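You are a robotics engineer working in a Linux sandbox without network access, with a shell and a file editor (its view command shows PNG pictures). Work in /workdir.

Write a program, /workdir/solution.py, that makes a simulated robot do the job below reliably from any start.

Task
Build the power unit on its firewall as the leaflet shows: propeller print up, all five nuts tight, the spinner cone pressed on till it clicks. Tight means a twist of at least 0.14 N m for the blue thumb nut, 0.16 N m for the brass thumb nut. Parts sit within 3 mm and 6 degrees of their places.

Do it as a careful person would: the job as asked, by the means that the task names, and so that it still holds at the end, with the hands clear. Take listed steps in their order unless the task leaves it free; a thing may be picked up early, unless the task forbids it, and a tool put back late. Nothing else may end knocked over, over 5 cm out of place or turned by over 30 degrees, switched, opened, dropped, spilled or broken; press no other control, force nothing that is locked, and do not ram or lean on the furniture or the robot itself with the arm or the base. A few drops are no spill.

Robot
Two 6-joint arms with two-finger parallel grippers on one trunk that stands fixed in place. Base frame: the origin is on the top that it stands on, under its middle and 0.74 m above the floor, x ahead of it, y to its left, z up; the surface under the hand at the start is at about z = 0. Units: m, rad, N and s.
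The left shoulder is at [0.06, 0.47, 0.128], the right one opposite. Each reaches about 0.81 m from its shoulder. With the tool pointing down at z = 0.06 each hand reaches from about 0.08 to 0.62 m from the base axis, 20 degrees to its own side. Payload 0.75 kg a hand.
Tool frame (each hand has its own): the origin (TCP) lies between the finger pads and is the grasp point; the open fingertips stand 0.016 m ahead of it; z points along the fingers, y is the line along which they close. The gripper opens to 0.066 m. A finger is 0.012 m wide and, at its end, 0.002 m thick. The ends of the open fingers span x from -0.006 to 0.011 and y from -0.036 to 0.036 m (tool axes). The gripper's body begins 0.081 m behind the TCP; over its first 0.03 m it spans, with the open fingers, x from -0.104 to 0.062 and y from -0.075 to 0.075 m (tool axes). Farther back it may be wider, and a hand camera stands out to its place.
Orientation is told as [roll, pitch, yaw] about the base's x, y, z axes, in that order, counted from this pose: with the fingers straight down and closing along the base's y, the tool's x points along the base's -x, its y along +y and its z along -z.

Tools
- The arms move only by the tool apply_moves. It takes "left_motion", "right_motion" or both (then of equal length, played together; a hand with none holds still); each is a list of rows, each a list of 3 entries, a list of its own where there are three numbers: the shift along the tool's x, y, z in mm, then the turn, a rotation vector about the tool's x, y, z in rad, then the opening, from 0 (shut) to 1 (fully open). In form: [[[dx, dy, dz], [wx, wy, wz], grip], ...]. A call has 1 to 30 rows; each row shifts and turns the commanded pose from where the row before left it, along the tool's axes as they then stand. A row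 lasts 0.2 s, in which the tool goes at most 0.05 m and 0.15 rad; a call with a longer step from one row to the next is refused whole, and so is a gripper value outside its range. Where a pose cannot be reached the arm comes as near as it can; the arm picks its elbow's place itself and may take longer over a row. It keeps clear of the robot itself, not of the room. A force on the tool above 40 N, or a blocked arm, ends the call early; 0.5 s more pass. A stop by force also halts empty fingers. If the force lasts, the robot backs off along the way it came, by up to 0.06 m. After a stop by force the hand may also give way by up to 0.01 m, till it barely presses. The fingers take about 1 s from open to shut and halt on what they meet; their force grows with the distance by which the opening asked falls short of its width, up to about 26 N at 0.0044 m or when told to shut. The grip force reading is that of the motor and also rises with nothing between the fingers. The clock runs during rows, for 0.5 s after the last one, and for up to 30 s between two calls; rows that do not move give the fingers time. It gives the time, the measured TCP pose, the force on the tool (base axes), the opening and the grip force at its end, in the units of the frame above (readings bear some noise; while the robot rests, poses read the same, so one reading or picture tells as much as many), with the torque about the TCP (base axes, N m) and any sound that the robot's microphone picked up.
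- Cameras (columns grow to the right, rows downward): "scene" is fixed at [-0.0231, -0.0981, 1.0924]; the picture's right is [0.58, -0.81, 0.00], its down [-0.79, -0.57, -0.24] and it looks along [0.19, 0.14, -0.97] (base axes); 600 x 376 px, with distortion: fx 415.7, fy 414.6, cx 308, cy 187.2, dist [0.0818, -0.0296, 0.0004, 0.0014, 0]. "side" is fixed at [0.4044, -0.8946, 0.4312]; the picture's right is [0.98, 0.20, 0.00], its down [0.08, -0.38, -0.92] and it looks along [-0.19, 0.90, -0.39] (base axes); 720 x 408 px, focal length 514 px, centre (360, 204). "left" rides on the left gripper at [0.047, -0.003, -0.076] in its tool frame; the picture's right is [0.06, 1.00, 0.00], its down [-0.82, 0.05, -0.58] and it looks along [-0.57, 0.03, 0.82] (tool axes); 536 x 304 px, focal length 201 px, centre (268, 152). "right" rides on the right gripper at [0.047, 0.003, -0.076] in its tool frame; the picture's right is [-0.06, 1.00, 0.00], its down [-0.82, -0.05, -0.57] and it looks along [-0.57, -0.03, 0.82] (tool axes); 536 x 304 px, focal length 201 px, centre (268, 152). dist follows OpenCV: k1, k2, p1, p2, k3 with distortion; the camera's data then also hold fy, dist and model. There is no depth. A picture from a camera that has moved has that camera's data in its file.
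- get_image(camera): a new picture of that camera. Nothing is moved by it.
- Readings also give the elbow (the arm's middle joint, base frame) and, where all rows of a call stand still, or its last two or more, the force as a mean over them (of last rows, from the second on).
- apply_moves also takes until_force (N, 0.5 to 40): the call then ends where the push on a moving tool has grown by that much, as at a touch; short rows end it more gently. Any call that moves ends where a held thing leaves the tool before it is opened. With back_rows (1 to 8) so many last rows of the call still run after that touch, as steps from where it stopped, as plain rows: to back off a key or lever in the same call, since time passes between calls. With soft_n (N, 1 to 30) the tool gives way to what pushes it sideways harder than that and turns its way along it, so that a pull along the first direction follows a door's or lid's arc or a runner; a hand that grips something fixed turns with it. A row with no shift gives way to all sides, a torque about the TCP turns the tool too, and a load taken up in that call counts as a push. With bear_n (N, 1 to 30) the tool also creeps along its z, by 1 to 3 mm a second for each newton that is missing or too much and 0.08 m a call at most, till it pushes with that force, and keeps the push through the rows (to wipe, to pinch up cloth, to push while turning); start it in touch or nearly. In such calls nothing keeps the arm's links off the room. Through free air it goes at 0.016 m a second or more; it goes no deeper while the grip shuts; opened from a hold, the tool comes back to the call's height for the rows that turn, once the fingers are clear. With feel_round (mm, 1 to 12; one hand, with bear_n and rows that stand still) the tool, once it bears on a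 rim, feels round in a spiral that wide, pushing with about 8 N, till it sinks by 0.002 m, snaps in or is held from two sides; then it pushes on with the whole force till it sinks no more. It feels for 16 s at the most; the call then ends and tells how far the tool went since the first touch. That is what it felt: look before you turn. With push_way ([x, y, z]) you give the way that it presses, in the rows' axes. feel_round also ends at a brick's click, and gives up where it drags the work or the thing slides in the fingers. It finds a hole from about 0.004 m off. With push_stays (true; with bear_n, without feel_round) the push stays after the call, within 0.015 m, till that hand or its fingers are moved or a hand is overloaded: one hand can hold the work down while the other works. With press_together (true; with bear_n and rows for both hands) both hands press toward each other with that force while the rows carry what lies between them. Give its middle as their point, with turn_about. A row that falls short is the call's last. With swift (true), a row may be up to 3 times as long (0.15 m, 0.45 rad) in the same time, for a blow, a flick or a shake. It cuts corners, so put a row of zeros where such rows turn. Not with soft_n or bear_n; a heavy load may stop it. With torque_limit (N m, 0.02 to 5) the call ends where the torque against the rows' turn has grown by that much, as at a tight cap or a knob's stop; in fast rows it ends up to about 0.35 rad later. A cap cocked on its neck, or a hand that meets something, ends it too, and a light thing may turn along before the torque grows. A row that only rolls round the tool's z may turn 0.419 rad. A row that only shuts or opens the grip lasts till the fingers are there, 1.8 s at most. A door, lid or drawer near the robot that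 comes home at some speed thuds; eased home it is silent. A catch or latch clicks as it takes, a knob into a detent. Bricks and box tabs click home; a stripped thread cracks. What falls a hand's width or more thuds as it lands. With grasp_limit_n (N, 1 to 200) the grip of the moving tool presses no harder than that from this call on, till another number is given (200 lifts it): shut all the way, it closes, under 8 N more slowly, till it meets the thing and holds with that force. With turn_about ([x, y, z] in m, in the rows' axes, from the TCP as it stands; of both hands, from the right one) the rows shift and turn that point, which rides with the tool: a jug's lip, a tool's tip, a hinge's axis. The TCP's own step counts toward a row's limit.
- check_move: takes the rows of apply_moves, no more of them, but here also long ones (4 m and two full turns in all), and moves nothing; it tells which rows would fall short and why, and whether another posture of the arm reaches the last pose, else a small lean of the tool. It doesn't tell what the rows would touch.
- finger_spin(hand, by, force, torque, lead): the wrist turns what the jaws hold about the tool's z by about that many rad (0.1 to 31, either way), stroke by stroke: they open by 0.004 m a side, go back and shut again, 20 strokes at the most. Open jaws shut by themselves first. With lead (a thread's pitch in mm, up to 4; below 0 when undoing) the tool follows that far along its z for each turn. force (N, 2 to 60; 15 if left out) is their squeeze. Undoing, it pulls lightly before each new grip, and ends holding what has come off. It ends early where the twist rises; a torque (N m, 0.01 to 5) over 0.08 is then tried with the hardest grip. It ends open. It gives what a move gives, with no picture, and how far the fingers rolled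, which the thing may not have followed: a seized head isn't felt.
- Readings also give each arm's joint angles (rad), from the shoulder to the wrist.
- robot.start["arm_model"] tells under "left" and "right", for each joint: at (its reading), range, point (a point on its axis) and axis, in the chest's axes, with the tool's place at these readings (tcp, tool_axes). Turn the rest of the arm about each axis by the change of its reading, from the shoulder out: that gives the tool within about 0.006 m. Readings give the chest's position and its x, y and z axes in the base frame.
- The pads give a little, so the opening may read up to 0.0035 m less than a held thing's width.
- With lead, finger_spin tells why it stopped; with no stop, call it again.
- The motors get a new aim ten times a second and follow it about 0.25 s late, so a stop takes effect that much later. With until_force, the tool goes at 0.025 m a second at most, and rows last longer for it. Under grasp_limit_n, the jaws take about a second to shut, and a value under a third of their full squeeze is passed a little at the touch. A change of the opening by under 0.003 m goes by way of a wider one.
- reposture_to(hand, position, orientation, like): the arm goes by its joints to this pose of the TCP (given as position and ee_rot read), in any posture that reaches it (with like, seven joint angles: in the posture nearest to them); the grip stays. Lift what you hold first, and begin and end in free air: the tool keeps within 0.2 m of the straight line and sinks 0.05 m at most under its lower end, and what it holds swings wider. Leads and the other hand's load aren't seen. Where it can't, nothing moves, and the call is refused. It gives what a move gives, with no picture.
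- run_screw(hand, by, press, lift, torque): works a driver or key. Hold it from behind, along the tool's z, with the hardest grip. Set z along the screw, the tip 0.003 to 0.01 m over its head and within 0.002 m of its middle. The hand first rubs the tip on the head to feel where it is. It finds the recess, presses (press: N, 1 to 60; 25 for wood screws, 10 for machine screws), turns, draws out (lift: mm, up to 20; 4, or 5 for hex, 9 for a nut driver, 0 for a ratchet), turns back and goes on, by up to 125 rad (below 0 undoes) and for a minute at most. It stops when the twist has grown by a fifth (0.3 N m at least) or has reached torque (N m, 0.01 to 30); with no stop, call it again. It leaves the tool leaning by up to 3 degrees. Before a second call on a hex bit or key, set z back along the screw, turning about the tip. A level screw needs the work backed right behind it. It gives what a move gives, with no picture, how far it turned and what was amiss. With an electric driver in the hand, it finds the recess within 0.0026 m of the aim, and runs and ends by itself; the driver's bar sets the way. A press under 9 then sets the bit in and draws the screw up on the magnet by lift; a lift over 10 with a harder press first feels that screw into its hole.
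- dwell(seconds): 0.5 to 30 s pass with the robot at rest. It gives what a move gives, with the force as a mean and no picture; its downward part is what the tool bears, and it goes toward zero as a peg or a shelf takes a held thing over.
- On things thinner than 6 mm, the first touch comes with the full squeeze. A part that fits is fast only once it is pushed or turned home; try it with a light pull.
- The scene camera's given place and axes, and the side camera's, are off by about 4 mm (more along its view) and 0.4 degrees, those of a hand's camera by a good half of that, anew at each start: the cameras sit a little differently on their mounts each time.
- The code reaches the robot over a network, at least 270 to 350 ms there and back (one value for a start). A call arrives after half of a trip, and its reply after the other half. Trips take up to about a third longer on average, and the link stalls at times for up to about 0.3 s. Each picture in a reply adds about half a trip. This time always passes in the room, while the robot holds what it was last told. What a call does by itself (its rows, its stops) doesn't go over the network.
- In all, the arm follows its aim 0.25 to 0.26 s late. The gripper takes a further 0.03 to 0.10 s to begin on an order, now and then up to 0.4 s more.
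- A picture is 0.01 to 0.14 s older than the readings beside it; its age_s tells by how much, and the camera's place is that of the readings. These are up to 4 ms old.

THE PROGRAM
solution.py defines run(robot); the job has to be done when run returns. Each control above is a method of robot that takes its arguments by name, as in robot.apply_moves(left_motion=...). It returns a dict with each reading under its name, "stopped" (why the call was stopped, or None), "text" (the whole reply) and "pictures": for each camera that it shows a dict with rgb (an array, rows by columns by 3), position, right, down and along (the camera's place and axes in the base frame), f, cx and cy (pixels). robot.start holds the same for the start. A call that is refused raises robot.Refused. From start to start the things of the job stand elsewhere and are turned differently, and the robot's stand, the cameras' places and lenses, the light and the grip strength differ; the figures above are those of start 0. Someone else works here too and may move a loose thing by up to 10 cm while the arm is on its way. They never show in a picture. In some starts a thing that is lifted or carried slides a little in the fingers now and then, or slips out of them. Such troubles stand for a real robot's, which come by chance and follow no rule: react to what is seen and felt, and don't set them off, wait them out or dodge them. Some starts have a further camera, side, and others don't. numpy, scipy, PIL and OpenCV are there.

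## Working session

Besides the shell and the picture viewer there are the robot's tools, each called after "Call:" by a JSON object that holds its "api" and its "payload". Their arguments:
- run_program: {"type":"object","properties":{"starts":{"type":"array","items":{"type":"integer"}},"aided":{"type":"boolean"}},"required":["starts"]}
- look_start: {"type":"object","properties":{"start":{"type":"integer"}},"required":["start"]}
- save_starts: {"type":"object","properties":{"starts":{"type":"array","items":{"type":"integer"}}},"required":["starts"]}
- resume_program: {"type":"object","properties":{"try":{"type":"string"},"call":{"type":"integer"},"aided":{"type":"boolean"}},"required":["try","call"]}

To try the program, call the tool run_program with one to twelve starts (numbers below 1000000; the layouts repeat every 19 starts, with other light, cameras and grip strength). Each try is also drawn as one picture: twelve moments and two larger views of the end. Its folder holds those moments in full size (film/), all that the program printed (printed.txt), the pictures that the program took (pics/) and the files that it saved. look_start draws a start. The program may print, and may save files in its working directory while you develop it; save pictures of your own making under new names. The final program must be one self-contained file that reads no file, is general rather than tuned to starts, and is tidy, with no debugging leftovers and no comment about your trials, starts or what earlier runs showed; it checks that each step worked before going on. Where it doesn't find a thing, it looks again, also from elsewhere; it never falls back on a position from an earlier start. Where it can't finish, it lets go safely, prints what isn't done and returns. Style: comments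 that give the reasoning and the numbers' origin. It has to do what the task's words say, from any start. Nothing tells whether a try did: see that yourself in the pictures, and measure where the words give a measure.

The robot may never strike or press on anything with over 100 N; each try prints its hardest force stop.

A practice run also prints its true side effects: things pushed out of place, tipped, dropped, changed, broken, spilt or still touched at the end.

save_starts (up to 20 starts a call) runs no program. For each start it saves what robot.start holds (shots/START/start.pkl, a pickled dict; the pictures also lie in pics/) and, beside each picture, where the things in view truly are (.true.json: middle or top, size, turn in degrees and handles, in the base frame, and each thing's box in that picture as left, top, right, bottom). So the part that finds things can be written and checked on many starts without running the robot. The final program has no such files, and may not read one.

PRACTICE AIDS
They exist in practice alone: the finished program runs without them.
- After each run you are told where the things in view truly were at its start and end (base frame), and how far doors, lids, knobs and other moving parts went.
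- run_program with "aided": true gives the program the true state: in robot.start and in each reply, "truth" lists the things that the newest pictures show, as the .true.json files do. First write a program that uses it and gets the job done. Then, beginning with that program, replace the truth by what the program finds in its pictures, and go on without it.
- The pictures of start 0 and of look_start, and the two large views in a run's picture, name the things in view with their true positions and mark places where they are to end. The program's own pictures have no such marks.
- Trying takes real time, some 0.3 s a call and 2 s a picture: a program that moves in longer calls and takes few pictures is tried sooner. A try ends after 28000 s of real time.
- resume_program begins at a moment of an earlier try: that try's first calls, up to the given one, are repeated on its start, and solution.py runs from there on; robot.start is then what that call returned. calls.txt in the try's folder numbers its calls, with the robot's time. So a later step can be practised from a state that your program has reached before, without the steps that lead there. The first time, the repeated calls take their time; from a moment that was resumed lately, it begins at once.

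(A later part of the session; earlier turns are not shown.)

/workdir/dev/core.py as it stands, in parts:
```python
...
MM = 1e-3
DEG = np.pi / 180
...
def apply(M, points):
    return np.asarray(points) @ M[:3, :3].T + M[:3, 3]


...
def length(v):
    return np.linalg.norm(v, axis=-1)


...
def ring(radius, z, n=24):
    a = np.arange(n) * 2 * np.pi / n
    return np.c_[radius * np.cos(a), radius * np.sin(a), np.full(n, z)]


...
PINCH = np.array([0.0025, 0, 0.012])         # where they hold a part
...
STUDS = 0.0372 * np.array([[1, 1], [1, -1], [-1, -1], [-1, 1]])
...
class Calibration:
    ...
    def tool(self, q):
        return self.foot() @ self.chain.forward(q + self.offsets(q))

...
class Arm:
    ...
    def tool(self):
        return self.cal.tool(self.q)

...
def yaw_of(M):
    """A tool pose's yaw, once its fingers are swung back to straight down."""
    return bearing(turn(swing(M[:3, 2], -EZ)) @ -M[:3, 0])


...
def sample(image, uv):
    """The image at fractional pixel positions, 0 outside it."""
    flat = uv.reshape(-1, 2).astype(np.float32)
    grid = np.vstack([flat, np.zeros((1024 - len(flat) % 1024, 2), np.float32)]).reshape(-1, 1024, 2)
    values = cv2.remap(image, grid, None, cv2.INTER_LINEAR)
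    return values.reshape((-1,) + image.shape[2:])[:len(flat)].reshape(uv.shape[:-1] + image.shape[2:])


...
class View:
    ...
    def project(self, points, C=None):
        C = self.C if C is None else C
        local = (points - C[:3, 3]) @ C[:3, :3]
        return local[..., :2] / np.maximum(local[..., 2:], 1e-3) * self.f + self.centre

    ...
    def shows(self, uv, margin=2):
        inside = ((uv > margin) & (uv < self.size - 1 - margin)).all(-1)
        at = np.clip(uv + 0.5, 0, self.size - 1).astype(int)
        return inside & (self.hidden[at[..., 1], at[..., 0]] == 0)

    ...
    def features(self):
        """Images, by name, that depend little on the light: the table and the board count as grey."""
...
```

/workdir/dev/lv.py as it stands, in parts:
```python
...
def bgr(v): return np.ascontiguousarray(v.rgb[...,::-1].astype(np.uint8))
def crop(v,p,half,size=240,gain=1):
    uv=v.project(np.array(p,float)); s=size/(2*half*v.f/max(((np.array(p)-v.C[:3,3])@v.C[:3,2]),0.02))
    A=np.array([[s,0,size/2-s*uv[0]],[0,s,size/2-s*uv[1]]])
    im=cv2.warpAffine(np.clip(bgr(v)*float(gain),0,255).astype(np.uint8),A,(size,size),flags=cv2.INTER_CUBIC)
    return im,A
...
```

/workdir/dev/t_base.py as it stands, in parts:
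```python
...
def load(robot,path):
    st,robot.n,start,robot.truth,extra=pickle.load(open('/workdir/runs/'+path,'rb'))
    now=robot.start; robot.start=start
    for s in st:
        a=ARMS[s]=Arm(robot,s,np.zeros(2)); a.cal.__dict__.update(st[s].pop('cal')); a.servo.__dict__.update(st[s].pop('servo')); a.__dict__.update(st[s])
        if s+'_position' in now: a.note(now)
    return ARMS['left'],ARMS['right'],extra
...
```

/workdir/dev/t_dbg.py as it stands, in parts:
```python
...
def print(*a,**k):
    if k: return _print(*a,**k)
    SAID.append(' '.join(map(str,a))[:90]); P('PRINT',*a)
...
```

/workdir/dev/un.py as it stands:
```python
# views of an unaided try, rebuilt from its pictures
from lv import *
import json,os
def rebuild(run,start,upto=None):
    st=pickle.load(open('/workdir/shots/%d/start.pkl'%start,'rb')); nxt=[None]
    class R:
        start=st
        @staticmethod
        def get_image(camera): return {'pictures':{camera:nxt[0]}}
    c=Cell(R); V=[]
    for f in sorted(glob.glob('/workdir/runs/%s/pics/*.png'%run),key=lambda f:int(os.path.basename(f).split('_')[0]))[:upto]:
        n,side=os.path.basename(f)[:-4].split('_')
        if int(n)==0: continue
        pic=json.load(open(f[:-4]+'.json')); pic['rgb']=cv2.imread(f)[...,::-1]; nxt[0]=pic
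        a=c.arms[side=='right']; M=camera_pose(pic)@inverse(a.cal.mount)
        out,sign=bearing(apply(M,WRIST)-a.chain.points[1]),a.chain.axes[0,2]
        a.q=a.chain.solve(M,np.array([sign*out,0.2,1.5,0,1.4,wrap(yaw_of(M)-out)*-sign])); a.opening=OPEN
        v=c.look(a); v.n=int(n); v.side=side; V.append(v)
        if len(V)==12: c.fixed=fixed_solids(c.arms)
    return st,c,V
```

```bash
cd /workdir && cat src/g_cell.py && cat dev/lv.py
```

```text
# ------------------------------------------------------------------------------------------------
# The work cell: both arms, what they have seen, and moves that keep clear of it.
# ------------------------------------------------------------------------------------------------
class Cell:
    STAND_GUESS = np.array([0.35, 0.01])     # in the base frame: the middle of the space that both arms reach
    # Left-hand poses (x, y, z, yaw, lean) in the base frame, mirrored for the right: high above every
    # part, and unlike enough for the calibration to tell the joints' offsets apart.
    CALIBRATION = [(0.30, 0.12, 0.22, -45, 0), (0.30, 0.10, 0.18, -90, 0), (0.30, 0.23, 0.19, -90, -12),
                   (0.36, 0.22, 0.19, 0, 15), (0.25, 0.22, 0.19, 0, 0), (0.27, 0.33, 0.25, -40, 0)]
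    PARKED = (0.26, 0.43, 0.22, -10, 0)

    def __init__(self, robot):
        self.robot = robot
        self.arms = [Arm(robot, side, self.STAND_GUESS) for side in ("left", "right")]
        self.parts = [Part(kind) for kind in KINDS for _ in range(kind.count)]
        self.fixed, self.visits = None, []
        self.stand = np.eye(4)   # how far the stand has crept; fitted parts and goals ride with it
        self.working = None      # the arm that isn't parked
        self.perch = None        # the joints, in free air, from which its hand has gone down
        self.held = None         # the part in its fingers, and the part's pose in the tool frame

    @staticmethod
    def posture(arm, x, y, z, yaw, lean):
        mirror = 1 if arm.side == "left" else -1
        return arm.joints(hand_pose(apply(arm.cal.foot(), [x, mirror * y, z]), mirror * yaw * DEG, lean * DEG))

    def look(self, arm):
        """Takes a picture, which also refines the arm's calibration."""
        picture = self.robot.get_image(camera=arm.side)["pictures"][arm.side]
        q = arm.chain.solve(camera_pose(picture) @ inverse(arm.cal.mount), arm.q)
        C, cov = arm.cal.predict(q)
        view = View(picture, C)
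        view.hide_fingers(arm.cal.tool(q), arm.opening)
        match = BoardMatch(view, self.stand)
        found = match.fit(C, cov) if arm.cal.sightings else match.first_fit(C, cov)
        if found:
            arm.cal.add(q, *found)
        view.tool = view.C @ inverse(arm.cal.eye())
        view.stand = match.stand_pose() if self.fixed is not None and length(view.C[:3, 3]) < 0.32 else None
        if view.stand is not None:
            # One view tells the stand's place within 0.4 mm; smaller changes are averaged.
            crept = difference(view.stand, self.stand)
            self.stand = nudged(self.stand, crept * (1 if length(crept[:2]) + 0.05 * abs(crept[5]) > 0.001 else 0.3))
        return view

    def calibrate(self):
        """Finds the stand, and each arm's errors. Gives the pictures taken once they were known."""
        views = []
        for arm in self.arms:
            arm.through([self.posture(arm, *self.PARKED)])
        for arm in self.arms:
            for _ in range(3):
                for place in self.CALIBRATION:
                    arm.through([self.posture(arm, *place)])
                    views += [self.look(arm)][:len(arm.cal.sightings) > 2]
                if len(arm.cal.sightings) >= 5:
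                    break
            else:
                raise Trouble("the firewall stand and its board were not found")
            arm.through([self.posture(arm, *self.PARKED)])
        self.fixed = fixed_solids(self.arms)
        for arm in self.arms:
            arm.keep_out = own_solids([other.chain.points[1] for other in self.arms])
        return views

    def solids(self, without=None):
        return np.vstack([self.fixed] + [ball_solids(part.balls) for part in self.parts if part is not without])

    def travel(self, arm, q, width=None):
        """Takes an arm to the joints q, opening its empty fingers to a width on the way. Only one arm
        works at a time; the other waits by its foot."""
        if self.working not in (None, arm):
            self.park()
        self.working = arm
        part, H = self.held or (None, None)
        balls = hand_balls(max(arm.opening, width or 0), placed(H, part.kind.balls) if part else np.zeros((0, 4)))
        knots = route(arm, q, balls, np.vstack([self.solids(part), CLUTTER]))
        if width:
            arm.grip = min(width / OPEN, 1)
        self.perch, way = None, np.array([arm.q] + knots)
        try:
            arm.through(knots)
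        except Trouble as trouble:
            if arm.reply["stopped"]:
                raise
            # The robot has fallen short to keep clear of itself. Only the way back is known to be open.
            leg = (length(way[:-1] - arm.q) + length(way[1:] - arm.q) - length(way[1:] - way[:-1])).argmin()
            arm.through(way[leg::-1])
            raise NoWay(trouble) from None
        self.perch = q

    def withdraw(self):
        """Takes the working hand straight up to the height from which it came down."""
        arm = self.working
        rise = 0 if self.perch is None else arm.cal.tool(self.perch)[2, 3] - arm.tool[2, 3]
        if rise > 0.003:
            arm.through(arm.straight(raised(arm.tool, rise), arm.q) or [self.perch], speed=0.5)

    def park(self):
        if self.working:
            self.travel(self.working, self.posture(self.working, *self.PARKED))
        self.working, self.perch = None, None

    def visit(self, point, distance, without=None, arms=None):
        """Takes a picture of a point, from a side that it hasn't been seen from if there is one.
        Gives a list of the one view, or of none."""
        def cost(option):
            arm, (own, yaw, q) = option
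            again = sum(max(1.3 - abs(wrap(yaw - side)), 0) for side in sides)
            return own + 2.5 * again + 0.6 * abs(q - arm.q) @ REACH_PER_JOINT + 0.7 * (arm is not self.working)

        sides = [side for place, side in self.visits if length(place - point) < 0.02]
        solids = self.solids(without)
        options = [(arm, option) for arm in arms or self.arms for option in viewpoints(arm, point, solids, distance)]
        for arm, (_, yaw, q) in sorted(options, key=cost)[:3]:
            try:
                self.travel(arm, q, OPEN)
            except NoWay:
                continue
            self.visits = self.visits[-40:] + [(point, yaw)]
            return [self.look(arm)]
        return []

    def check_stand(self):
        """Looks at the stand till its place is confirmed."""
        views = [self.look(self.working)] if self.working else []
        for _ in range(3):
            if all(view.stand is None for view in views):
                views = self.visit(PLY_TOP * EZ, 0.22)

    def survey(self):
        """Looks over the table, each arm on its own side."""
        places = [(0.06, 0.44), (0.06, 0.26), (0.06, 0.08), (-0.12, 0.08),
                  (-0.3, 0.08), (-0.3, 0.26), (-0.12, 0.26), (-0.12, 0.44)]
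        return [view for arm, mirror in zip(self.arms, (1, -1)) for x, y in places
                for view in self.visit(np.array([x, mirror * y, BOARD_TOP]), 0.27, arms=[arm])]

    def comb(self, views, times):
        """Looks at each place that the views don't show so many times from near by: the fingers hide
        nearly half of every picture."""
        more = []
        for arm, mirror in zip(self.arms, (1, -1)):
            for row, x in enumerate(np.arange(WORK_AREA[1, 0] - 0.035, WORK_AREA[0, 0], -0.07)):
                for y in np.arange(0.035, WORK_AREA[1, 1], 0.07)[::(-1) ** row]:
                    point = np.array([x, mirror * y, BOARD_TOP])
                    seen = sum(length(point - view.C[:3, 3]) < 0.33 for view in best_views(views + more, point))
                    if seen < times and clearance(np.array([[*point, 0]]), self.fixed[FLOORS:]) > 0:
                        more += self.visit(point, 0.25, arms=[arm])
        return more

    def refresh(self, views, near=None):
        """Finds missing parts in the views, and parts that have been moved to within 0.1 m of near.
        Gives what nearly matches but has been seen only once or from afar, the likeliest first."""
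        def free(point):
            solids = self.solids()
            solids[:len(self.fixed), 7] = 0
            return clearance(np.array([[*point[:2], floor_at(point) + 0.011, 0]]), solids[FLOORS:]) > 0.002

        def still_there(part):
            return sureness(fit_part(part.kind, part.pose, LOOSE, best_views(views, part.middle))) > SURE

        hints = []
        for kind in KINDS:
            loose = [part for part in self.parts if part.kind is kind and not part.fitted]
            if not loose or (near is None and all(part.pose is not None for part in loose)):
                continue
            places = [xy for xy in clue_places(kind, views) if free(xy)]
            places = [xy for xy, resident in zip(RESTS, (BACKPLATE, WASHER, PROPELLER))
                      if resident is kind and loose[0].pose is None] + places
            tried = 0
            for xy in places:
                missing = [part for part in loose if part.pose is None]
                seen = best_views(views, np.r_[xy, floor_at(xy) + kind.height / 2])
                if not seen or not (missing or len(seen) > 1 and near is not None and length(xy - near[:2]) < 0.1):
                    continue
                tried += 1
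                if tried > (4 + 8 * kind.count if missing else 1 + kind.count // 2):
                    break
                found = Part(kind, (fit := recognise(kind, xy, seen)).pose)
                if not (free(found.middle) or floor_at(xy) == REST_TOP):
                    continue
                if sureness(fit) > SURE and len(seen) > 1:
                    moved = [part for part in loose if part.pose is not None
                             and length(part.middle - found.middle) < 0.125 and not still_there(part)]
                    for part in (missing + sorted(moved, key=lambda part: length(part.middle - found.middle)))[:1]:
                        part.pose = found.pose
                elif sureness(fit) > SURE - 0.15 and (len(seen) < 2 or length(seen[0].C[:3, 3] - found.middle) > 0.24):
                    hints.append((sureness(fit), found))
        return [found for _, found in sorted(hints, key=lambda hint: -hint[0])]

    def search(self, parts, views=()):
        """Looks all over the table, more and more thoroughly, for these parts. Tells whether all were found."""
        views = list(views)
        for times in (0, 2, 4):
            views += self.comb(views, times) if times else self.survey()
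            hints = self.refresh(views)
            wanted = [part.kind for part in parts if part.pose is None]
            if points := [hint.middle for hint in hints if hint.kind in wanted][:4]:
                views += [view for point in points for _ in range(2) for view in self.visit(point, 0.2)]
                self.refresh(views)
            if all(part.pose is not None for part in parts):
                return True
        return False

    def hunt(self, part, near, views=()):
        """Looks for a part in the views at hand, and then about a place. Tells whether it was found."""
        part.pose, views, spot = None, list(views), np.r_[near[:2], BOARD_TOP]
        for points, distance in [([], 0), ([spot, spot], 0.27), (spot + ring(0.09, 0, 5), 0.25)]:
            views += [view for point in points for view in self.visit(point, distance)]
            if views:
                self.refresh(views)
            if part.pose is not None:
                return True
        return False

    def inspect(self, part):
        """Measures a loose part's pose from two sides, close by."""
        for _ in range(4):
            if part.pose is None and not self.search([part]):
                raise Hopeless(f"a {part.kind.name} was not found")
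            point, views = part.middle, []
            for count in (2, 1):
                views += [view for _ in range(count) for view in self.visit(point, 0.2, part)]
                fit = recognise(part.kind, point, views)
                if len(fit.shares) > 1 and np.sort(fit.shares)[-2:].mean() > SURE - 0.05:
                    part.pose = fit.pose
                    self.refresh(views, point)
                    return
            self.hunt(part, point, views)
        raise Trouble(f"a {part.kind.name} could not be seen well enough")


import sys; sys.path.insert(0,'/workdir/dev'); sys.path.insert(0,'/workdir')
from core import *
from mont import mont
import pickle
np.set_printoptions(precision=2,suppress=True,linewidth=220)
def views(run):
    st,LOG=pickle.load(open('/workdir/runs/'+run+'/log.pkl','rb'))
    out=[]
    for n,k,o in LOG:
        if n=='view':
            if 'png' in o['pic']: o['pic']['rgb']=cv2.imdecode(o['pic']['png'],1)
            v=View(o['pic'],o['C']); v.hide_fingers(o['tool'],o['opening']); v.truth=o.get('truth'); v.ok=o.get('ok'); v.__dict__.update(tag=o.get('tag',''),side=k,tool=o['tool'],opening=o['opening'],n=o.get('n'),other=o.get('other')); out.append(v)
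    return st,out
def bgr(v): return np.ascontiguousarray(v.rgb[...,::-1].astype(np.uint8))
def crop(v,p,half,size=240,gain=1):
    uv=v.project(np.array(p,float)); s=size/(2*half*v.f/max(((np.array(p)-v.C[:3,3])@v.C[:3,2]),0.02))
    A=np.array([[s,0,size/2-s*uv[0]],[0,s,size/2-s*uv[1]]])
    im=cv2.warpAffine(np.clip(bgr(v)*float(gain),0,255).astype(np.uint8),A,(size,size),flags=cv2.INTER_CUBIC)
    return im,A
def truths(st,name):
    s=[t for t in st['truth'] if 'stand' in t['name']][0]
    return [(np.array(t['centre'])-np.r_[s['centre'][:2],0],t) for t in st['truth'] if name in t['name']]
def ortho(v,T,a,b,c,ra,rb,s,step,gain=1.2,flip=False):
    A,B=np.meshgrid(np.arange(ra[0],ra[1],1/s),np.arange(rb[0],rb[1],1/s))
    if flip: B=B[::-1]
    P=np.zeros(A.shape+(3,)); P[...,a]=A*MM; P[...,b]=B*MM; P[...,3-a-b]=c*MM
    uv=v.project(apply(T,P)).astype(np.float32)
    im=np.clip(cv2.remap(v.rgb,uv,None,cv2.INTER_CUBIC)[...,::-1]*gain,0,255).astype(np.uint8).copy(); o=im.copy()
    for x in range(int(np.ceil(ra[0]/step))*step,ra[1],step):
        cv2.line(o,(int((x-ra[0])*s),0),(int((x-ra[0])*s),2000),(255,0,255) if x==0 else (0,200,0),1)
        for i in (im,o): cv2.putText(i,str(x),(int((x-ra[0])*s)+2,12),0,0.4,(255,0,0))
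    for x in range(int(np.ceil(rb[0]/step))*step,rb[1],step):
        y=int((x-rb[0])*s); y=im.shape[0]-1-y if flip else y
        cv2.line(o,(0,y),(2000,y),(255,0,255) if x==0 else (0,200,0),1)
        for i in (im,o): cv2.putText(i,str(x),(2,y-2),0,0.4,(255,0,0))
    return cv2.addWeighted(im,0.6,o,0.4,0)
def side(v,p,*a,**k):
    return ortho(v,pose(p,turn((bearing(p-v.C[:3,3])-np.pi/2)*EZ)),0,2,0,*a,flip=True,**k)

import glob
def runs(p): return sorted(r.split('/')[-1] for r in glob.glob('/workdir/runs/'+p+'*'))
def seen(st,v,name):
    s=[t for t in st['truth'] if 'stand' in t['name']][0]
    return [(np.array(t['centre'])-np.r_[s['centre'][:2],0],t) for t in v.truth if name in t['name']]
def cell_for(st):
    class R: start=st
    c=Cell(R); s=[t for t in st['truth'] if 'stand' in t['name']][0]['centre']
    for a in c.arms: a.cal.x[6:8]=-np.array(s[:2])
    c.fixed=fixed_solids(c.arms)
    for a in c.arms: a.keep_out=own_solids([o.chain.points[1] for o in c.arms])
    return c
ALL=lambda: runs('013')+runs('014')
NAME={SPACER:'spacer',MOTOR:'electric',BLUE_NUT:'blue',BACKPLATE:'backplate',PROPELLER:'wooden',WASHER:'washer',BRASS_NUT:'brass',CONE:'cone'}
KN={v:k for k,v in NAME.items()}
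def overlay(v,kind,P,half=None,size=200,text=''):
    im,A=crop(v,apply(P,kind.middle[:3,3]),half or max(kind.radius,kind.height/2)*1.6,size)
    for piece,pts,uv,n in outline(kind,P,v):
        for p in (uv@A[:,:2].T+A[:,2]): cv2.circle(im,(int(p[0]*16),int(p[1]*16)),12,(0,255,0) if piece.face==0 else (255,0,255),-1,cv2.LINE_AA,4)
    cv2.putText(im,text,(2,12),0,0.4,(0,0,255)); return im
def closeups(st,V,kind):
    for i,v in enumerate(V[:-1]):
        if NAME[kind] in v.tag and v.tag.endswith('0') and V[i+1].tag.endswith('1'):
            c=seen(st,V[i+1],NAME[kind])
            if c: yield [v,V[i+1]],min(c,key=lambda c:length(v.project(c[0])-[268,90])+length(V[i+1].project(c[0])-[268,90]))
```

```bash
cd /workdir/dev && cat > u17.py <<'E'
from un import *
run,start=sys.argv[1],int(sys.argv[2])
st,c,V=rebuild(run,start,75)
# the first view that shows the motor over the stand
def red(v):
    uv=v.project(np.array([[0.016,0,0.098],[-0.016,0,0.098],[0,0.016,0.098],[0,-0.016,0.098]]))
    return v.shows(uv).sum()>1 and (sample(v.features['red'],uv)>0.3).sum()>1 and length(v.C[:3,3])<0.33
first=next((i for i,v in enumerate(V) if i>28 and red(v)),len(V))
rows=[]
for xy in STUDS:
    p=np.r_[xy,0.048]
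    ok=[v for v in V[:first] if v.shows(v.project(p+ring(0.004,0,4)),2).all() and length(v.C[:3,3]-p)<0.26 and (p-v.C[:3,3])@v.C[:3,2]>0.03][-3:]
    ims=[]
    for v in ok:
        im,A=crop(v,p,0.03,130); cv2.putText(im,'%d: %d'%(start,v.n),(2,12),0,0.4,(0,0,255)); ims.append(im)
    rows+=ims+[np.zeros((130,130,3),np.uint8)]*(3-len(ims))
cv2.imwrite('/workdir/v/sp%d.png'%start,np.hstack(rows)); print(start,first,len(V))
E
for s in 248 256 257 271; do timeout 500 python3 u17.py 033_start$s $s & done; wait
python3 -c "
import cv2,numpy as np
cv2.imwrite('/workdir/v/sp.png',np.vstack([cv2.imread('/workdir/v/sp%d.png'%s) for s in (248,256,257,271)]))"
```

```text
271 60 71
256 60 71
248 52 71
257 53 71
```

View /workdir/v/sp.png

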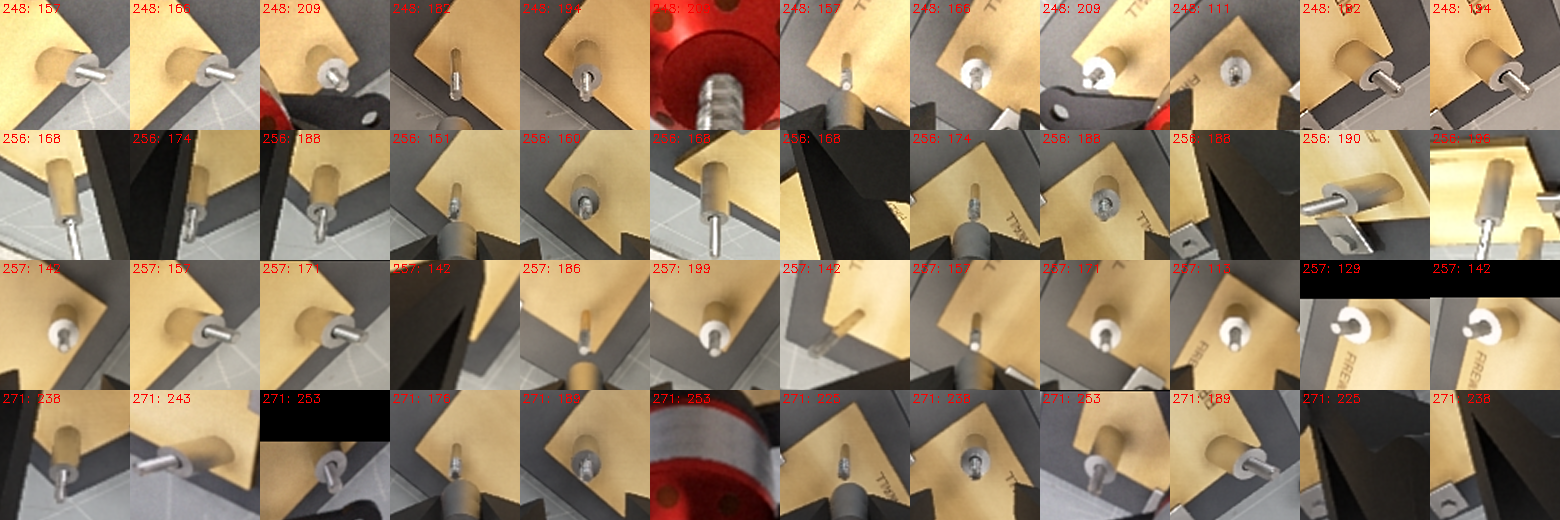

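```bash
cd /workdir/dev && cat u15.py u16.py | head -70; cat ../runs/033_start251/printed.txt; tail -42 ../runs/033_start251/calls.txt | cut -c1-220; ls ../runs | grep -E "start(232|251|4|23|42|61|80|99|118|137|156|175|194|213)$"
```

```text
import os; os.environ['OMP_NUM_THREADS']='1'; os.environ['OPENBLAS_NUM_THREADS']='1'
from lv import *
import multiprocessing as mp,time
def trial(seed):
    rng=np.random.default_rng(seed); L=seed%19
    st,ps=pickle.load(open('/workdir/v/lay%d.pkl'%L,'rb')); c=cell_for(st)
    for p,(n,P) in zip(c.parts,ps): p.pose=P.copy()
    step=LEAFLET[rng.choice(8,p=np.array([2,2,2,1,1,1,1.5,2])/12.5)]; kind=step.kind
    for s in LEAFLET[:LEAFLET.index(step)]:
        for p,xy in zip([p for p in c.parts if p.kind is s.kind],STUDS if s.kind.count==4 else [(0,0)]):
            p.pose,p.fitted=pose([*xy,s.seat or s.foot],turn((BLADES if s.kind is PROPELLER else 0)*EZ)),True
    part=[p for p in c.parts if p.kind is kind][rng.integers(kind.count)]
    P0=part.pose; m0=part.middle
    if not 3*DEG<tilt_of(P0) or kind.resting and min(abs(tilt_of(P0)/DEG-r) for r in kind.resting)<5: R=P0[:3,:3]
    else: R=np.eye(3)
    for _ in range(100):
        xy=m0[:2]+rng.uniform(0.05,0.1)*heading(rng.uniform(0,7))[:2]
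        P=on_floor(kind,xy,R,float(floor_at(xy)))
        fl=floor_at(np.r_[xy,0]+ring(min(kind.radius,0.05)*0.8,0,8))
        if np.ptp(fl)==0 and fl[0]<=BOARD_TOP and clearance(placed(P,kind.balls),c.solids(part)[2:])>0.008 and xy[0]+st['truth'][-2]['centre'][0]>-0.05: break
    else: return None
    part.pose=P
    job=Job.__new__(Job); job.cell=c
    stud=STUDS[rng.integers(4)] if kind.count==4 else (0,0)
    goal=pose([*stud,step.foot],turn((BLADES if kind in(PROPELLER,CONE) else 0)*EZ))
    s=[t for t in st['truth'] if 'stand' in t['name']][0]['centre']
    where=(seed,L,kind.name,(part.middle+np.r_[s[:2],0]).round(3).tolist(),round(tilt_of(P)/DEG))
    sees=sum(len(viewpoints(a,part.middle,c.solids(part),0.2)) for a in c.arms)
    for moves in range(6):
        try: carry,final=job.plan(part,goal,moves)
        except Trouble as t: return where+('FAIL',moves,sees)
        if final: return where+('ok',moves,sees)
        Pn=carry.goal; t=tilt_of(Pn); rest=min([0,*kind.resting],key=lambda r:abs(r*DEG-t))*DEG
        part.pose=Pn; part.pose=on_floor(kind,part.middle,turn(unit(np.cross(EZ,Pn[:3,2]))*(rest-t))@Pn[:3,:3],float(floor_at(Pn[:3,3])))
    return where+('LOOP',6,sees)
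if __name__=='__main__':
    t0=time.time(); n=0; import collections; cnt=collections.Counter()
    with mp.Pool(2) as pool:
        for r in pool.imap_unordered(trial,range(int(sys.argv[1]),100000)):
            if r:
                n+=1; cnt[r[2],r[5]]+=1
                if r[5]!='ok' or r[7]<2 or r[6]>2: print(r,flush=True)
            if time.time()-t0>float(sys.argv[2]): break
    print(n,sorted(cnt.items()))
import glob,os,json,cv2,numpy as np,sys
rows=[]
for run,stand in (('033_start248',(0.377,0.04)),('033_start256',(0.377,-0.06)),('033_start257',(0.327,0.04)),('033_start271',(0.377,-0.06))):
    fs=sorted(glob.glob('/workdir/runs/%s/pics/*.png'%run),key=lambda f:int(os.path.basename(f).split('_')[0]))
    near=[]
    for f in fs[30:]:
        j=json.load(open(f[:-4]+'.json'))
        if np.hypot(*(np.array(j['position'][:2])-stand))<0.14: near.append(f)
    # the last views over the stand before the red motor shows large
    k=next(i for i,f in enumerate(near) if (lambda im:((im[...,2]>1.8*im[...,1])&(im[...,2]>70))[:,150:390].sum()>1500)(cv2.imread(f).astype(float)))
    ims=[]
    for f in near[k-2:k]+near[k+1:k+2]:
        im=cv2.imread(f); cv2.putText(im,run[4:]+' '+os.path.basename(f),(5,298),0,0.6,(0,255,255),2); ims.append(im)
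    rows.append(np.hstack(ims))
cv2.imwrite('/workdir/v/u1.png',np.vstack(rows))
The power unit is built.
831 1655.1 s apply_moves
832 1656.2 s apply_moves
833 1657.8 s apply_moves
834 1659.1 s apply_moves
835 1660.3 s apply_moves
836 1661.7 s apply_moves
837 1663.0 s apply_moves
838 1664.3 s apply_moves
839 1665.6 s apply_moves
840 1666.8 s apply_moves
841 1668.2 s apply_moves
842 1669.5 s apply_moves
843 1671.5 s apply_moves
844 1671.9 s get_image
845 1677.8 s apply_moves
846 1678.2 s get_image
847 1682.9 s apply_moves
848 1683.4 s get_image
849 1686.7 s apply_moves
850 1689.0 s apply_moves
851 1689.4 s get_image
852 1691.5 s apply_moves
853 1693.0 s apply_moves
854 1694.3 s apply_moves
855 1695.7 s apply_moves
856 1697.6 s apply_moves
857 1700.4 s apply_moves
858 1705.0 s apply_moves
859 1705.5 s get_image
860 1707.2 s apply_moves
861 1708.7 s apply_moves
862 1710.2 s apply_moves
863 1711.6 s apply_moves
864 1712.9 s apply_moves
865 1714.2 s apply_moves
866 1715.8 s apply_moves
867 1717.6 s apply_moves
868 1719.9 s apply_moves
869 1721.2 s apply_moves
870 1723.5 s apply_moves
871 1723.9 s get_image
872 1728.8 s apply_moves
013_start23
015_start80
018_start99
025_start213
027_start232
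033_start251
```

```bash
cd /workdir && cat src/h_plan.py
```

```text
# ------------------------------------------------------------------------------------------------
# Planning a carry: which arm takes a part, from which side and at what lean, and where it goes.
# The hand always comes down and goes up straight, with its fingers closing along a level line.
# ------------------------------------------------------------------------------------------------
# A tool pose in which the fingers take or leave a part, and the joints high above it.
Stance = namedtuple("Stance", "cost M high")
# hold: the tool in the part's frame; goal: the part's pose where it is left.
Carry = namedtuple("Carry", "cost arm hold pick put goal")
YAWS = np.arange(24) * 15 * DEG
LEANS = np.arange(-45, 61, 3.75) * DEG       # beyond these the hand's body would lie on the table
NUT_GRIP = np.array([0, 0, PINCH[2]])        # a nut that is to be turned sits on the last joint's axis
NUT_PLAY = 0.005                             # any wider open, and rolling fingers would brush the motor
TOUCH = 0.0015                               # fingertips that must go lower than this are set on the floor


def spread(kind, leaving=False):
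    """The opening with which the fingers come to a part, or leave it."""
    return min(kind.width + (0.012 if leaving else 0.018), OPEN)


def fingertips(kind, M):
    """How high the fingers' lowest points are above the floor when they hold a part."""
    tips = apply(M, np.vstack([finger_points(kind.width, side) for side in (1, -1)]))
    return (tips[:, 2] - floor_at(tips)).min()


def pinching(kind, P, yaw, lean):
    """The tool's pose that pinches a part, a little higher up if the fingertips would meet the floor."""
    M = hand_pose(apply(P, kind.pinch * EZ), yaw, lean) @ pose(-PINCH)
    return raised(M, np.clip(min(0.002, kind.height / 4) - fingertips(kind, M), 0, 0.004))


def pin_top(kind):
    return STUD_TOP if kind in (SPACER, MOTOR, BLUE_NUT) else SHAFT_TOP


class Planner:
    """Plans for one part among all the others. With slack, the fingers may come so much too near to
    loose parts, and push them aside a little."""

    def __init__(self, cell, part, slack=0.0):
        self.arms, self.part, self.kind, self.slack = cell.arms, part, part.kind, slack
        self.solids = np.vstack([cell.fixed] + [ball_solids(other.balls - [0, 0, 0, 0 if other.fitted else slack])
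                                                for other in cell.parts if other is not part])
        self.standing = self.solids[2:]      # all but the table and the board
        self.balls = [hand_balls(spread(part.kind, leaving)) for leaving in (False, True)]
        # A reversible part may stand on either end.
        self.ends = [part.pose] + [part.pose @ pose(self.kind.height * EZ, turn(np.pi * EX))] * self.kind.reversible

    def stance(self, arm, M, P, leaving, top=0.0):
        """None if the arm can't do M and the way up from it, till hand and part P are clear of top."""
        if not 0.17 < length(apply(M, WRIST) - arm.shoulder) < arm.span:
            return None
        balls = placed(M, self.balls[leaving])
        # The margin may shrink by 1 mm here, and vanish where the fingertips are meant to touch the floor.
        touching = fingertips(self.kind, M) < TOUCH
        if clearance(balls + [0, 0, 0.002 * touching, 0], self.solids) < -0.001 - self.slack / 3:
            return None
        lowest = min((balls[:, 2] - balls[:, 3]).min(), apply(P, self.kind.points)[:, 2].min())
        rise = max(HIGH - lowest, top + 0.016 - P[2, 3], 0.02)
        q = arm.joints(M)
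        high = None if q is None else arm.joints(raised(M, rise), q)
        if high is None:
            return None
        gap = min(clearance(balls + [0, 0, dz, 0], self.solids) for dz in (0.008, 0.03))
        gap = min(gap, body_clearance(arm, q, self.balls[leaving], self.solids),
                  arm_clearance(arm, high, self.balls[leaving], self.solids))
        if gap < -0.0005:
            return None
        return Stance(0.5 * (strain(q) + strain(high)) + 250 * max(0.006 - gap, 0), M, high)

    def direct(self, goal, most_lean):
        """The best carry that takes an upright part to its goal on a pin, or None."""
        kind, P, best = self.kind, min(self.ends, key=tilt_of), None
        if tilt_of(P) > 3 * DEG:
            return None
        # The propeller's blades and the cone's slots leave two sides to hold them by.
        yaws = [0, np.pi] if kind.symmetry == 2 else YAWS
        for lean in np.array([0, 6, -6, 12, -12, 18, -18, 24, -24, 30, -30, 36]) * DEG:
            leaning = 4 * abs(lean)
            if abs(lean) > most_lean or best and best.cost < leaning + 0.2:
                break
            for arm in self.arms:
                ends = [(yaw, pinching(kind, goal, bearing(goal[:3, 0]) + yaw, lean)) for yaw in yaws]
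                puts = [(yaw, put) for yaw, M in ends if (put := self.stance(arm, M, goal, True, pin_top(kind)))]
                for yaw in yaws if puts else ():
                    pick = self.stance(arm, pinching(kind, P, bearing(P[:3, 0]) + yaw, lean), P, False)
                    for other, put in puts if pick else ():
                        cost = leaning + pick.cost + 1.5 * put.cost
                        if abs(wrap((other - yaw) * kind.symmetry)) < 1e-6 and (not best or cost < best.cost):
                            turned = goal @ pose(R=turn((other - yaw) * EZ))
                            best = Carry(cost, arm, inverse(P) @ pick.M, pick, put, turned)
        return best

    def over_nut(self):
        """The arm and the stance for turning a nut on its thread: upright if at all possible. A hand that
        has to lean for reach must not lean over the motor, which its fingers would meet as they roll."""
        def room(M):
            return min(clearance(placed(M @ pose(R=turn(angle * EZ)), balls), self.solids) for angle in YAWS)

        P, balls = self.part.pose, hand_balls(self.kind.width + NUT_PLAY)
        point = apply(P, self.kind.pinch * EZ)
        enough, cramped = room(hand_pose(point, 0) @ pose(-NUT_GRIP)) - 0.0012, []
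        for lean in np.array([0, 2, 4, 5.5, 7, 9, 12]) * DEG:
            options = [(arm, stance) for arm in self.arms for yaw in YAWS
                       if (stance := self.stance(arm, hand_pose(point, yaw, lean) @ pose(-NUT_GRIP), P, True))]
            for arm, stance in sorted(options, key=lambda option: option[1].cost):
                if room(stance.M) > enough:
                    return arm, stance
            cramped += options
        if not cramped:
            raise Hopeless(f"no hand can stand over a {self.kind.name}")
        return max(cramped, key=lambda option: room(option[1].M))

    def spots(self, arm, taker):
        """Level places with room round them, the handiest for both arms first."""
        radius, places = min(self.kind.radius, 0.06), []
        for xy in np.mgrid[-0.3:0.13:0.025, -0.45:0.46:0.025].reshape(2, -1).T:
            floors = floor_at(np.r_[xy, 0] + ring(radius + 0.012, 0, 8))
            far = np.array([length(xy - hand.shoulder[:2]) for hand in (arm, taker)])
            if np.ptp(floors) == 0 and floors[0] <= BOARD_TOP and far.max() < 0.66:
                gap = clearance(np.array([[*xy, floors[0] + z, radius] for z in (0.01, 0.07)]), self.standing)
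                if gap > 0.012:
                    awkward = (np.maximum(far - [0.5, 0.48], 0) + np.maximum(0.27 - far, 0)).sum()
                    cost = 15 * awkward + 40 * max(0.045 - gap, 0) + length(xy - self.part.middle[:2])
                    places.append((cost, *xy, floors[0]))
        return [np.array(place[1:]) for place in sorted(places)[:30:3]]

    def picks(self, arm):
        """For each tilt that the part would have under an upright hand: the best way to take it."""
        best = {}
        for P in self.ends:
            axis = P[:3, 2]
            for yaw in YAWS + bearing(axis if tilt_of(P) % np.pi > 0.02 else P[:3, 0]):
                askew = abs(axis @ heading(yaw + np.pi / 2))
                along_blades = self.kind is not PROPELLER or abs(P[:3, 0] @ heading(yaw)) > 0.98
                for lean in LEANS[::2] if askew < 0.37 and along_blades else ():
                    M = pinching(self.kind, P, yaw, lean)
                    pick = self.stance(arm, M, P, False)
                    if not pick and self.kind.height > 0.01 and 3 * DEG < tilt_of(P) < 177 * DEG:
                        pick = self.stance(arm, raised(M, 0.0025), P, False)      # clear of what it leans on
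                    key = round(wrap(lean + np.arctan2(axis @ heading(yaw), axis[2])) / (7.5 * DEG))
                    if pick and (cost := pick.cost + 1.5 * abs(lean) + 8 * askew) < best.get(key, [np.inf])[0]:
                        best[key] = cost, arm, pick, inverse(P) @ pick.M
        return list(best.values())

    def righting(self, P):
        """The cost of taking the part, lying at P, with the hand leaning far towards its top."""
        stances = [self.stance(arm, pinching(self.kind, P, bearing(P[:3, 2]) + yaw, lean * DEG), P, False)
                   for arm in self.arms for yaw, lean in ((np.pi, 37.5), (0, -37.5))]
        return min([6] + [stance.cost / 2 for stance in stances if stance])

    def aside(self, goal, picks=None):
        """The best carry that stands the part upright on a free spot, from where the arm that is best
        placed for the goal can take it. If it can't be turned that far, it is left lying there.
        Picks are given for a part that is in the fingers already, and must be put down in any case."""
        kind, options = self.kind, []
        taker = min(self.arms, key=lambda arm: length(goal[:3, 3] - arm.shoulder))
        # It falls upright while its pinched point is over its foot; half of that angle is used.
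        foot = length(kind.points[kind.points[:, 2] < 0.001, :2]).max()
        tolerance = 0.55 * np.arctan2(foot, max(kind.pinch, kind.radius / 2))
        for cost, arm, pick, hold in picks or sum(map(self.picks, self.arms), []):
            for lean in LEANS:
                tilt = tilt_of(hand_pose(np.zeros(3), 0, lean) @ inverse(hold))
                rest = min([0, *kind.resting], key=lambda rest: abs(tilt - rest * DEG))
                off = abs(tilt - rest * DEG)
                if picks or off < (8 * DEG if rest else tolerance):
                    options.append((cost + 1.5 * abs(lean) + 2 * off / tolerance + rest / 12 + 0.5 * (arm is not taker),
                                    arm, pick, hold, lean, rest))
        spots = {arm: self.spots(arm, taker) or self.spots(arm, arm) for arm in self.arms}
        best, refused = None, set()
        for cost, arm, pick, hold, lean, rest in sorted(options, key=lambda option: option[0])[:200]:
            if best and best.cost < cost + 0.6:
                break
            before = best
            for rank, spot in enumerate(() if (arm, lean) in refused else spots[arm]):
                for yaw in YAWS[::2]:
                    P = on_floor(kind, spot, hand_pose(spot, yaw, lean)[:3, :3] @ hold[:3, :3].T, spot[2])
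                    # Fingers that reach below a thin part's foot meet the floor first.
                    P = raised(P, max(0.0008 - fingertips(kind, P @ hold), 0))
                    put = self.stance(arm, P @ hold, P, True)
                    total = cost + put.cost + 0.1 * rank if put else np.inf
                    better = total < (best.cost if best else np.inf)
                    if better and clearance(placed(P, kind.balls), self.standing) > 0.008:
                        total += self.righting(P) if rest else 0
                        best = best if best and best.cost < total else Carry(total, arm, hold, pick, put, P)
                if best is not before and rank >= 1 and (not rest or best.cost < cost + 4):
                    break
            if best is None and abs(lean) > 30 * DEG:
                refused.add((arm, lean))
        return best
```

```bash
cd /workdir/dev && cat > u18.py <<'E'
from un import *
run,start=sys.argv[1],int(sys.argv[2])
st,c,V=rebuild(run,start)
pickle.dump((st,V[:40]+V[-8:]),open('/workdir/v/u%d.pkl'%start,'wb'))
tr=[t for t in json.load(open('/workdir/shots/%d/pics/000_scene.true.json'%start)) if 'cone' in t['name'] or 'stand' in t['name']] if 0 else None
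for v in V[-7:]: print(v.n,v.side,(apply(v.tool,PINCH)/MM).round(),'yaw',yaw_of(v.tool)/DEG,'lean',np.arccos(-v.tool[2,2])/DEG)
cv2.imwrite('/workdir/v/cone%d.png'%start,np.vstack([np.hstack([bgr(v) for v in V[-6:][i:i+3]]) for i in (0,3)]))
E
timeout 550 python3 u18.py 033_start251 251 & timeout 550 python3 u18.py 027_start232 232; wait; python3 -c "
import json
j=json.load(open('/workdir/shots/251/pics/000_scene.true.json'))
j=j if isinstance(j,list) else j.get('things',j)
for t in j:
    if any(k in str(t) for k in('cone','stand')): print(t)"
```

```text
823 right [ -3.  -3. 156.] yaw 60.17542711749913 lean 0.5302936470179328
906 right [ -0.   1. 156.] yaw 63.79607954688482 lean 2.8320275460164135
908 right [ -35. -364.  119.] yaw -59.39551792719286 lean 1.2110213395011684
910 right [ -56. -447.  118.] yaw 30.127731251780208 lean 1.1534315378619613
913 right [  -3. -416.   60.] yaw 20.641192099237784 lean 0.8775732879054686
921 right [  1.  -1. 167.] yaw 90.73214812901736 lean 0.6580883858354918
934 right [ -2.  -1. 174.] yaw 92.30958918126767 lean 1.046002816974322
947 right [ -38. -362.  125.] yaw -59.506959572279214 lean 1.1516084905695327
949 right [ -32. -473.  124.] yaw 60.12746174579773 lean 1.0098856160995158
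952 right [  -3. -416.   60.] yaw 18.944305667548466 lean 0.5829459304644847
958 right [  1.  -0. 164.] yaw 91.2881426884498 lean 0.665074665804481
967 right [ -2.  -1. 176.] yaw 93.05949783279495 lean 1.1672711359563754
969 right [  4. -63. 223.] yaw 90.39373490295324 lean 0.5092748014883421
971 right [-62.  -5. 221.] yaw 0.11322111958738362 lean 0.27828404935353945
{'name': 'spinner cone', 'centre': [0.324, -0.427, 0.04], 'size': [0.049, 0.051, 0.056], 'yaw': -158.0, 'tilt': 0, 'foot_top_z': [0.012, 0.068], 'box': [448, 295, 479, 329]}
{'name': 'firewall stand', 'centre': [0.327, -0.01, 0.044], 'size': [0.16, 0.14, 0.063], 'yaw': -90.0, 'tilt': 0, 'foot_top_z': [0.012, 0.075], 'box': [258, 173, 351, 239]}
```

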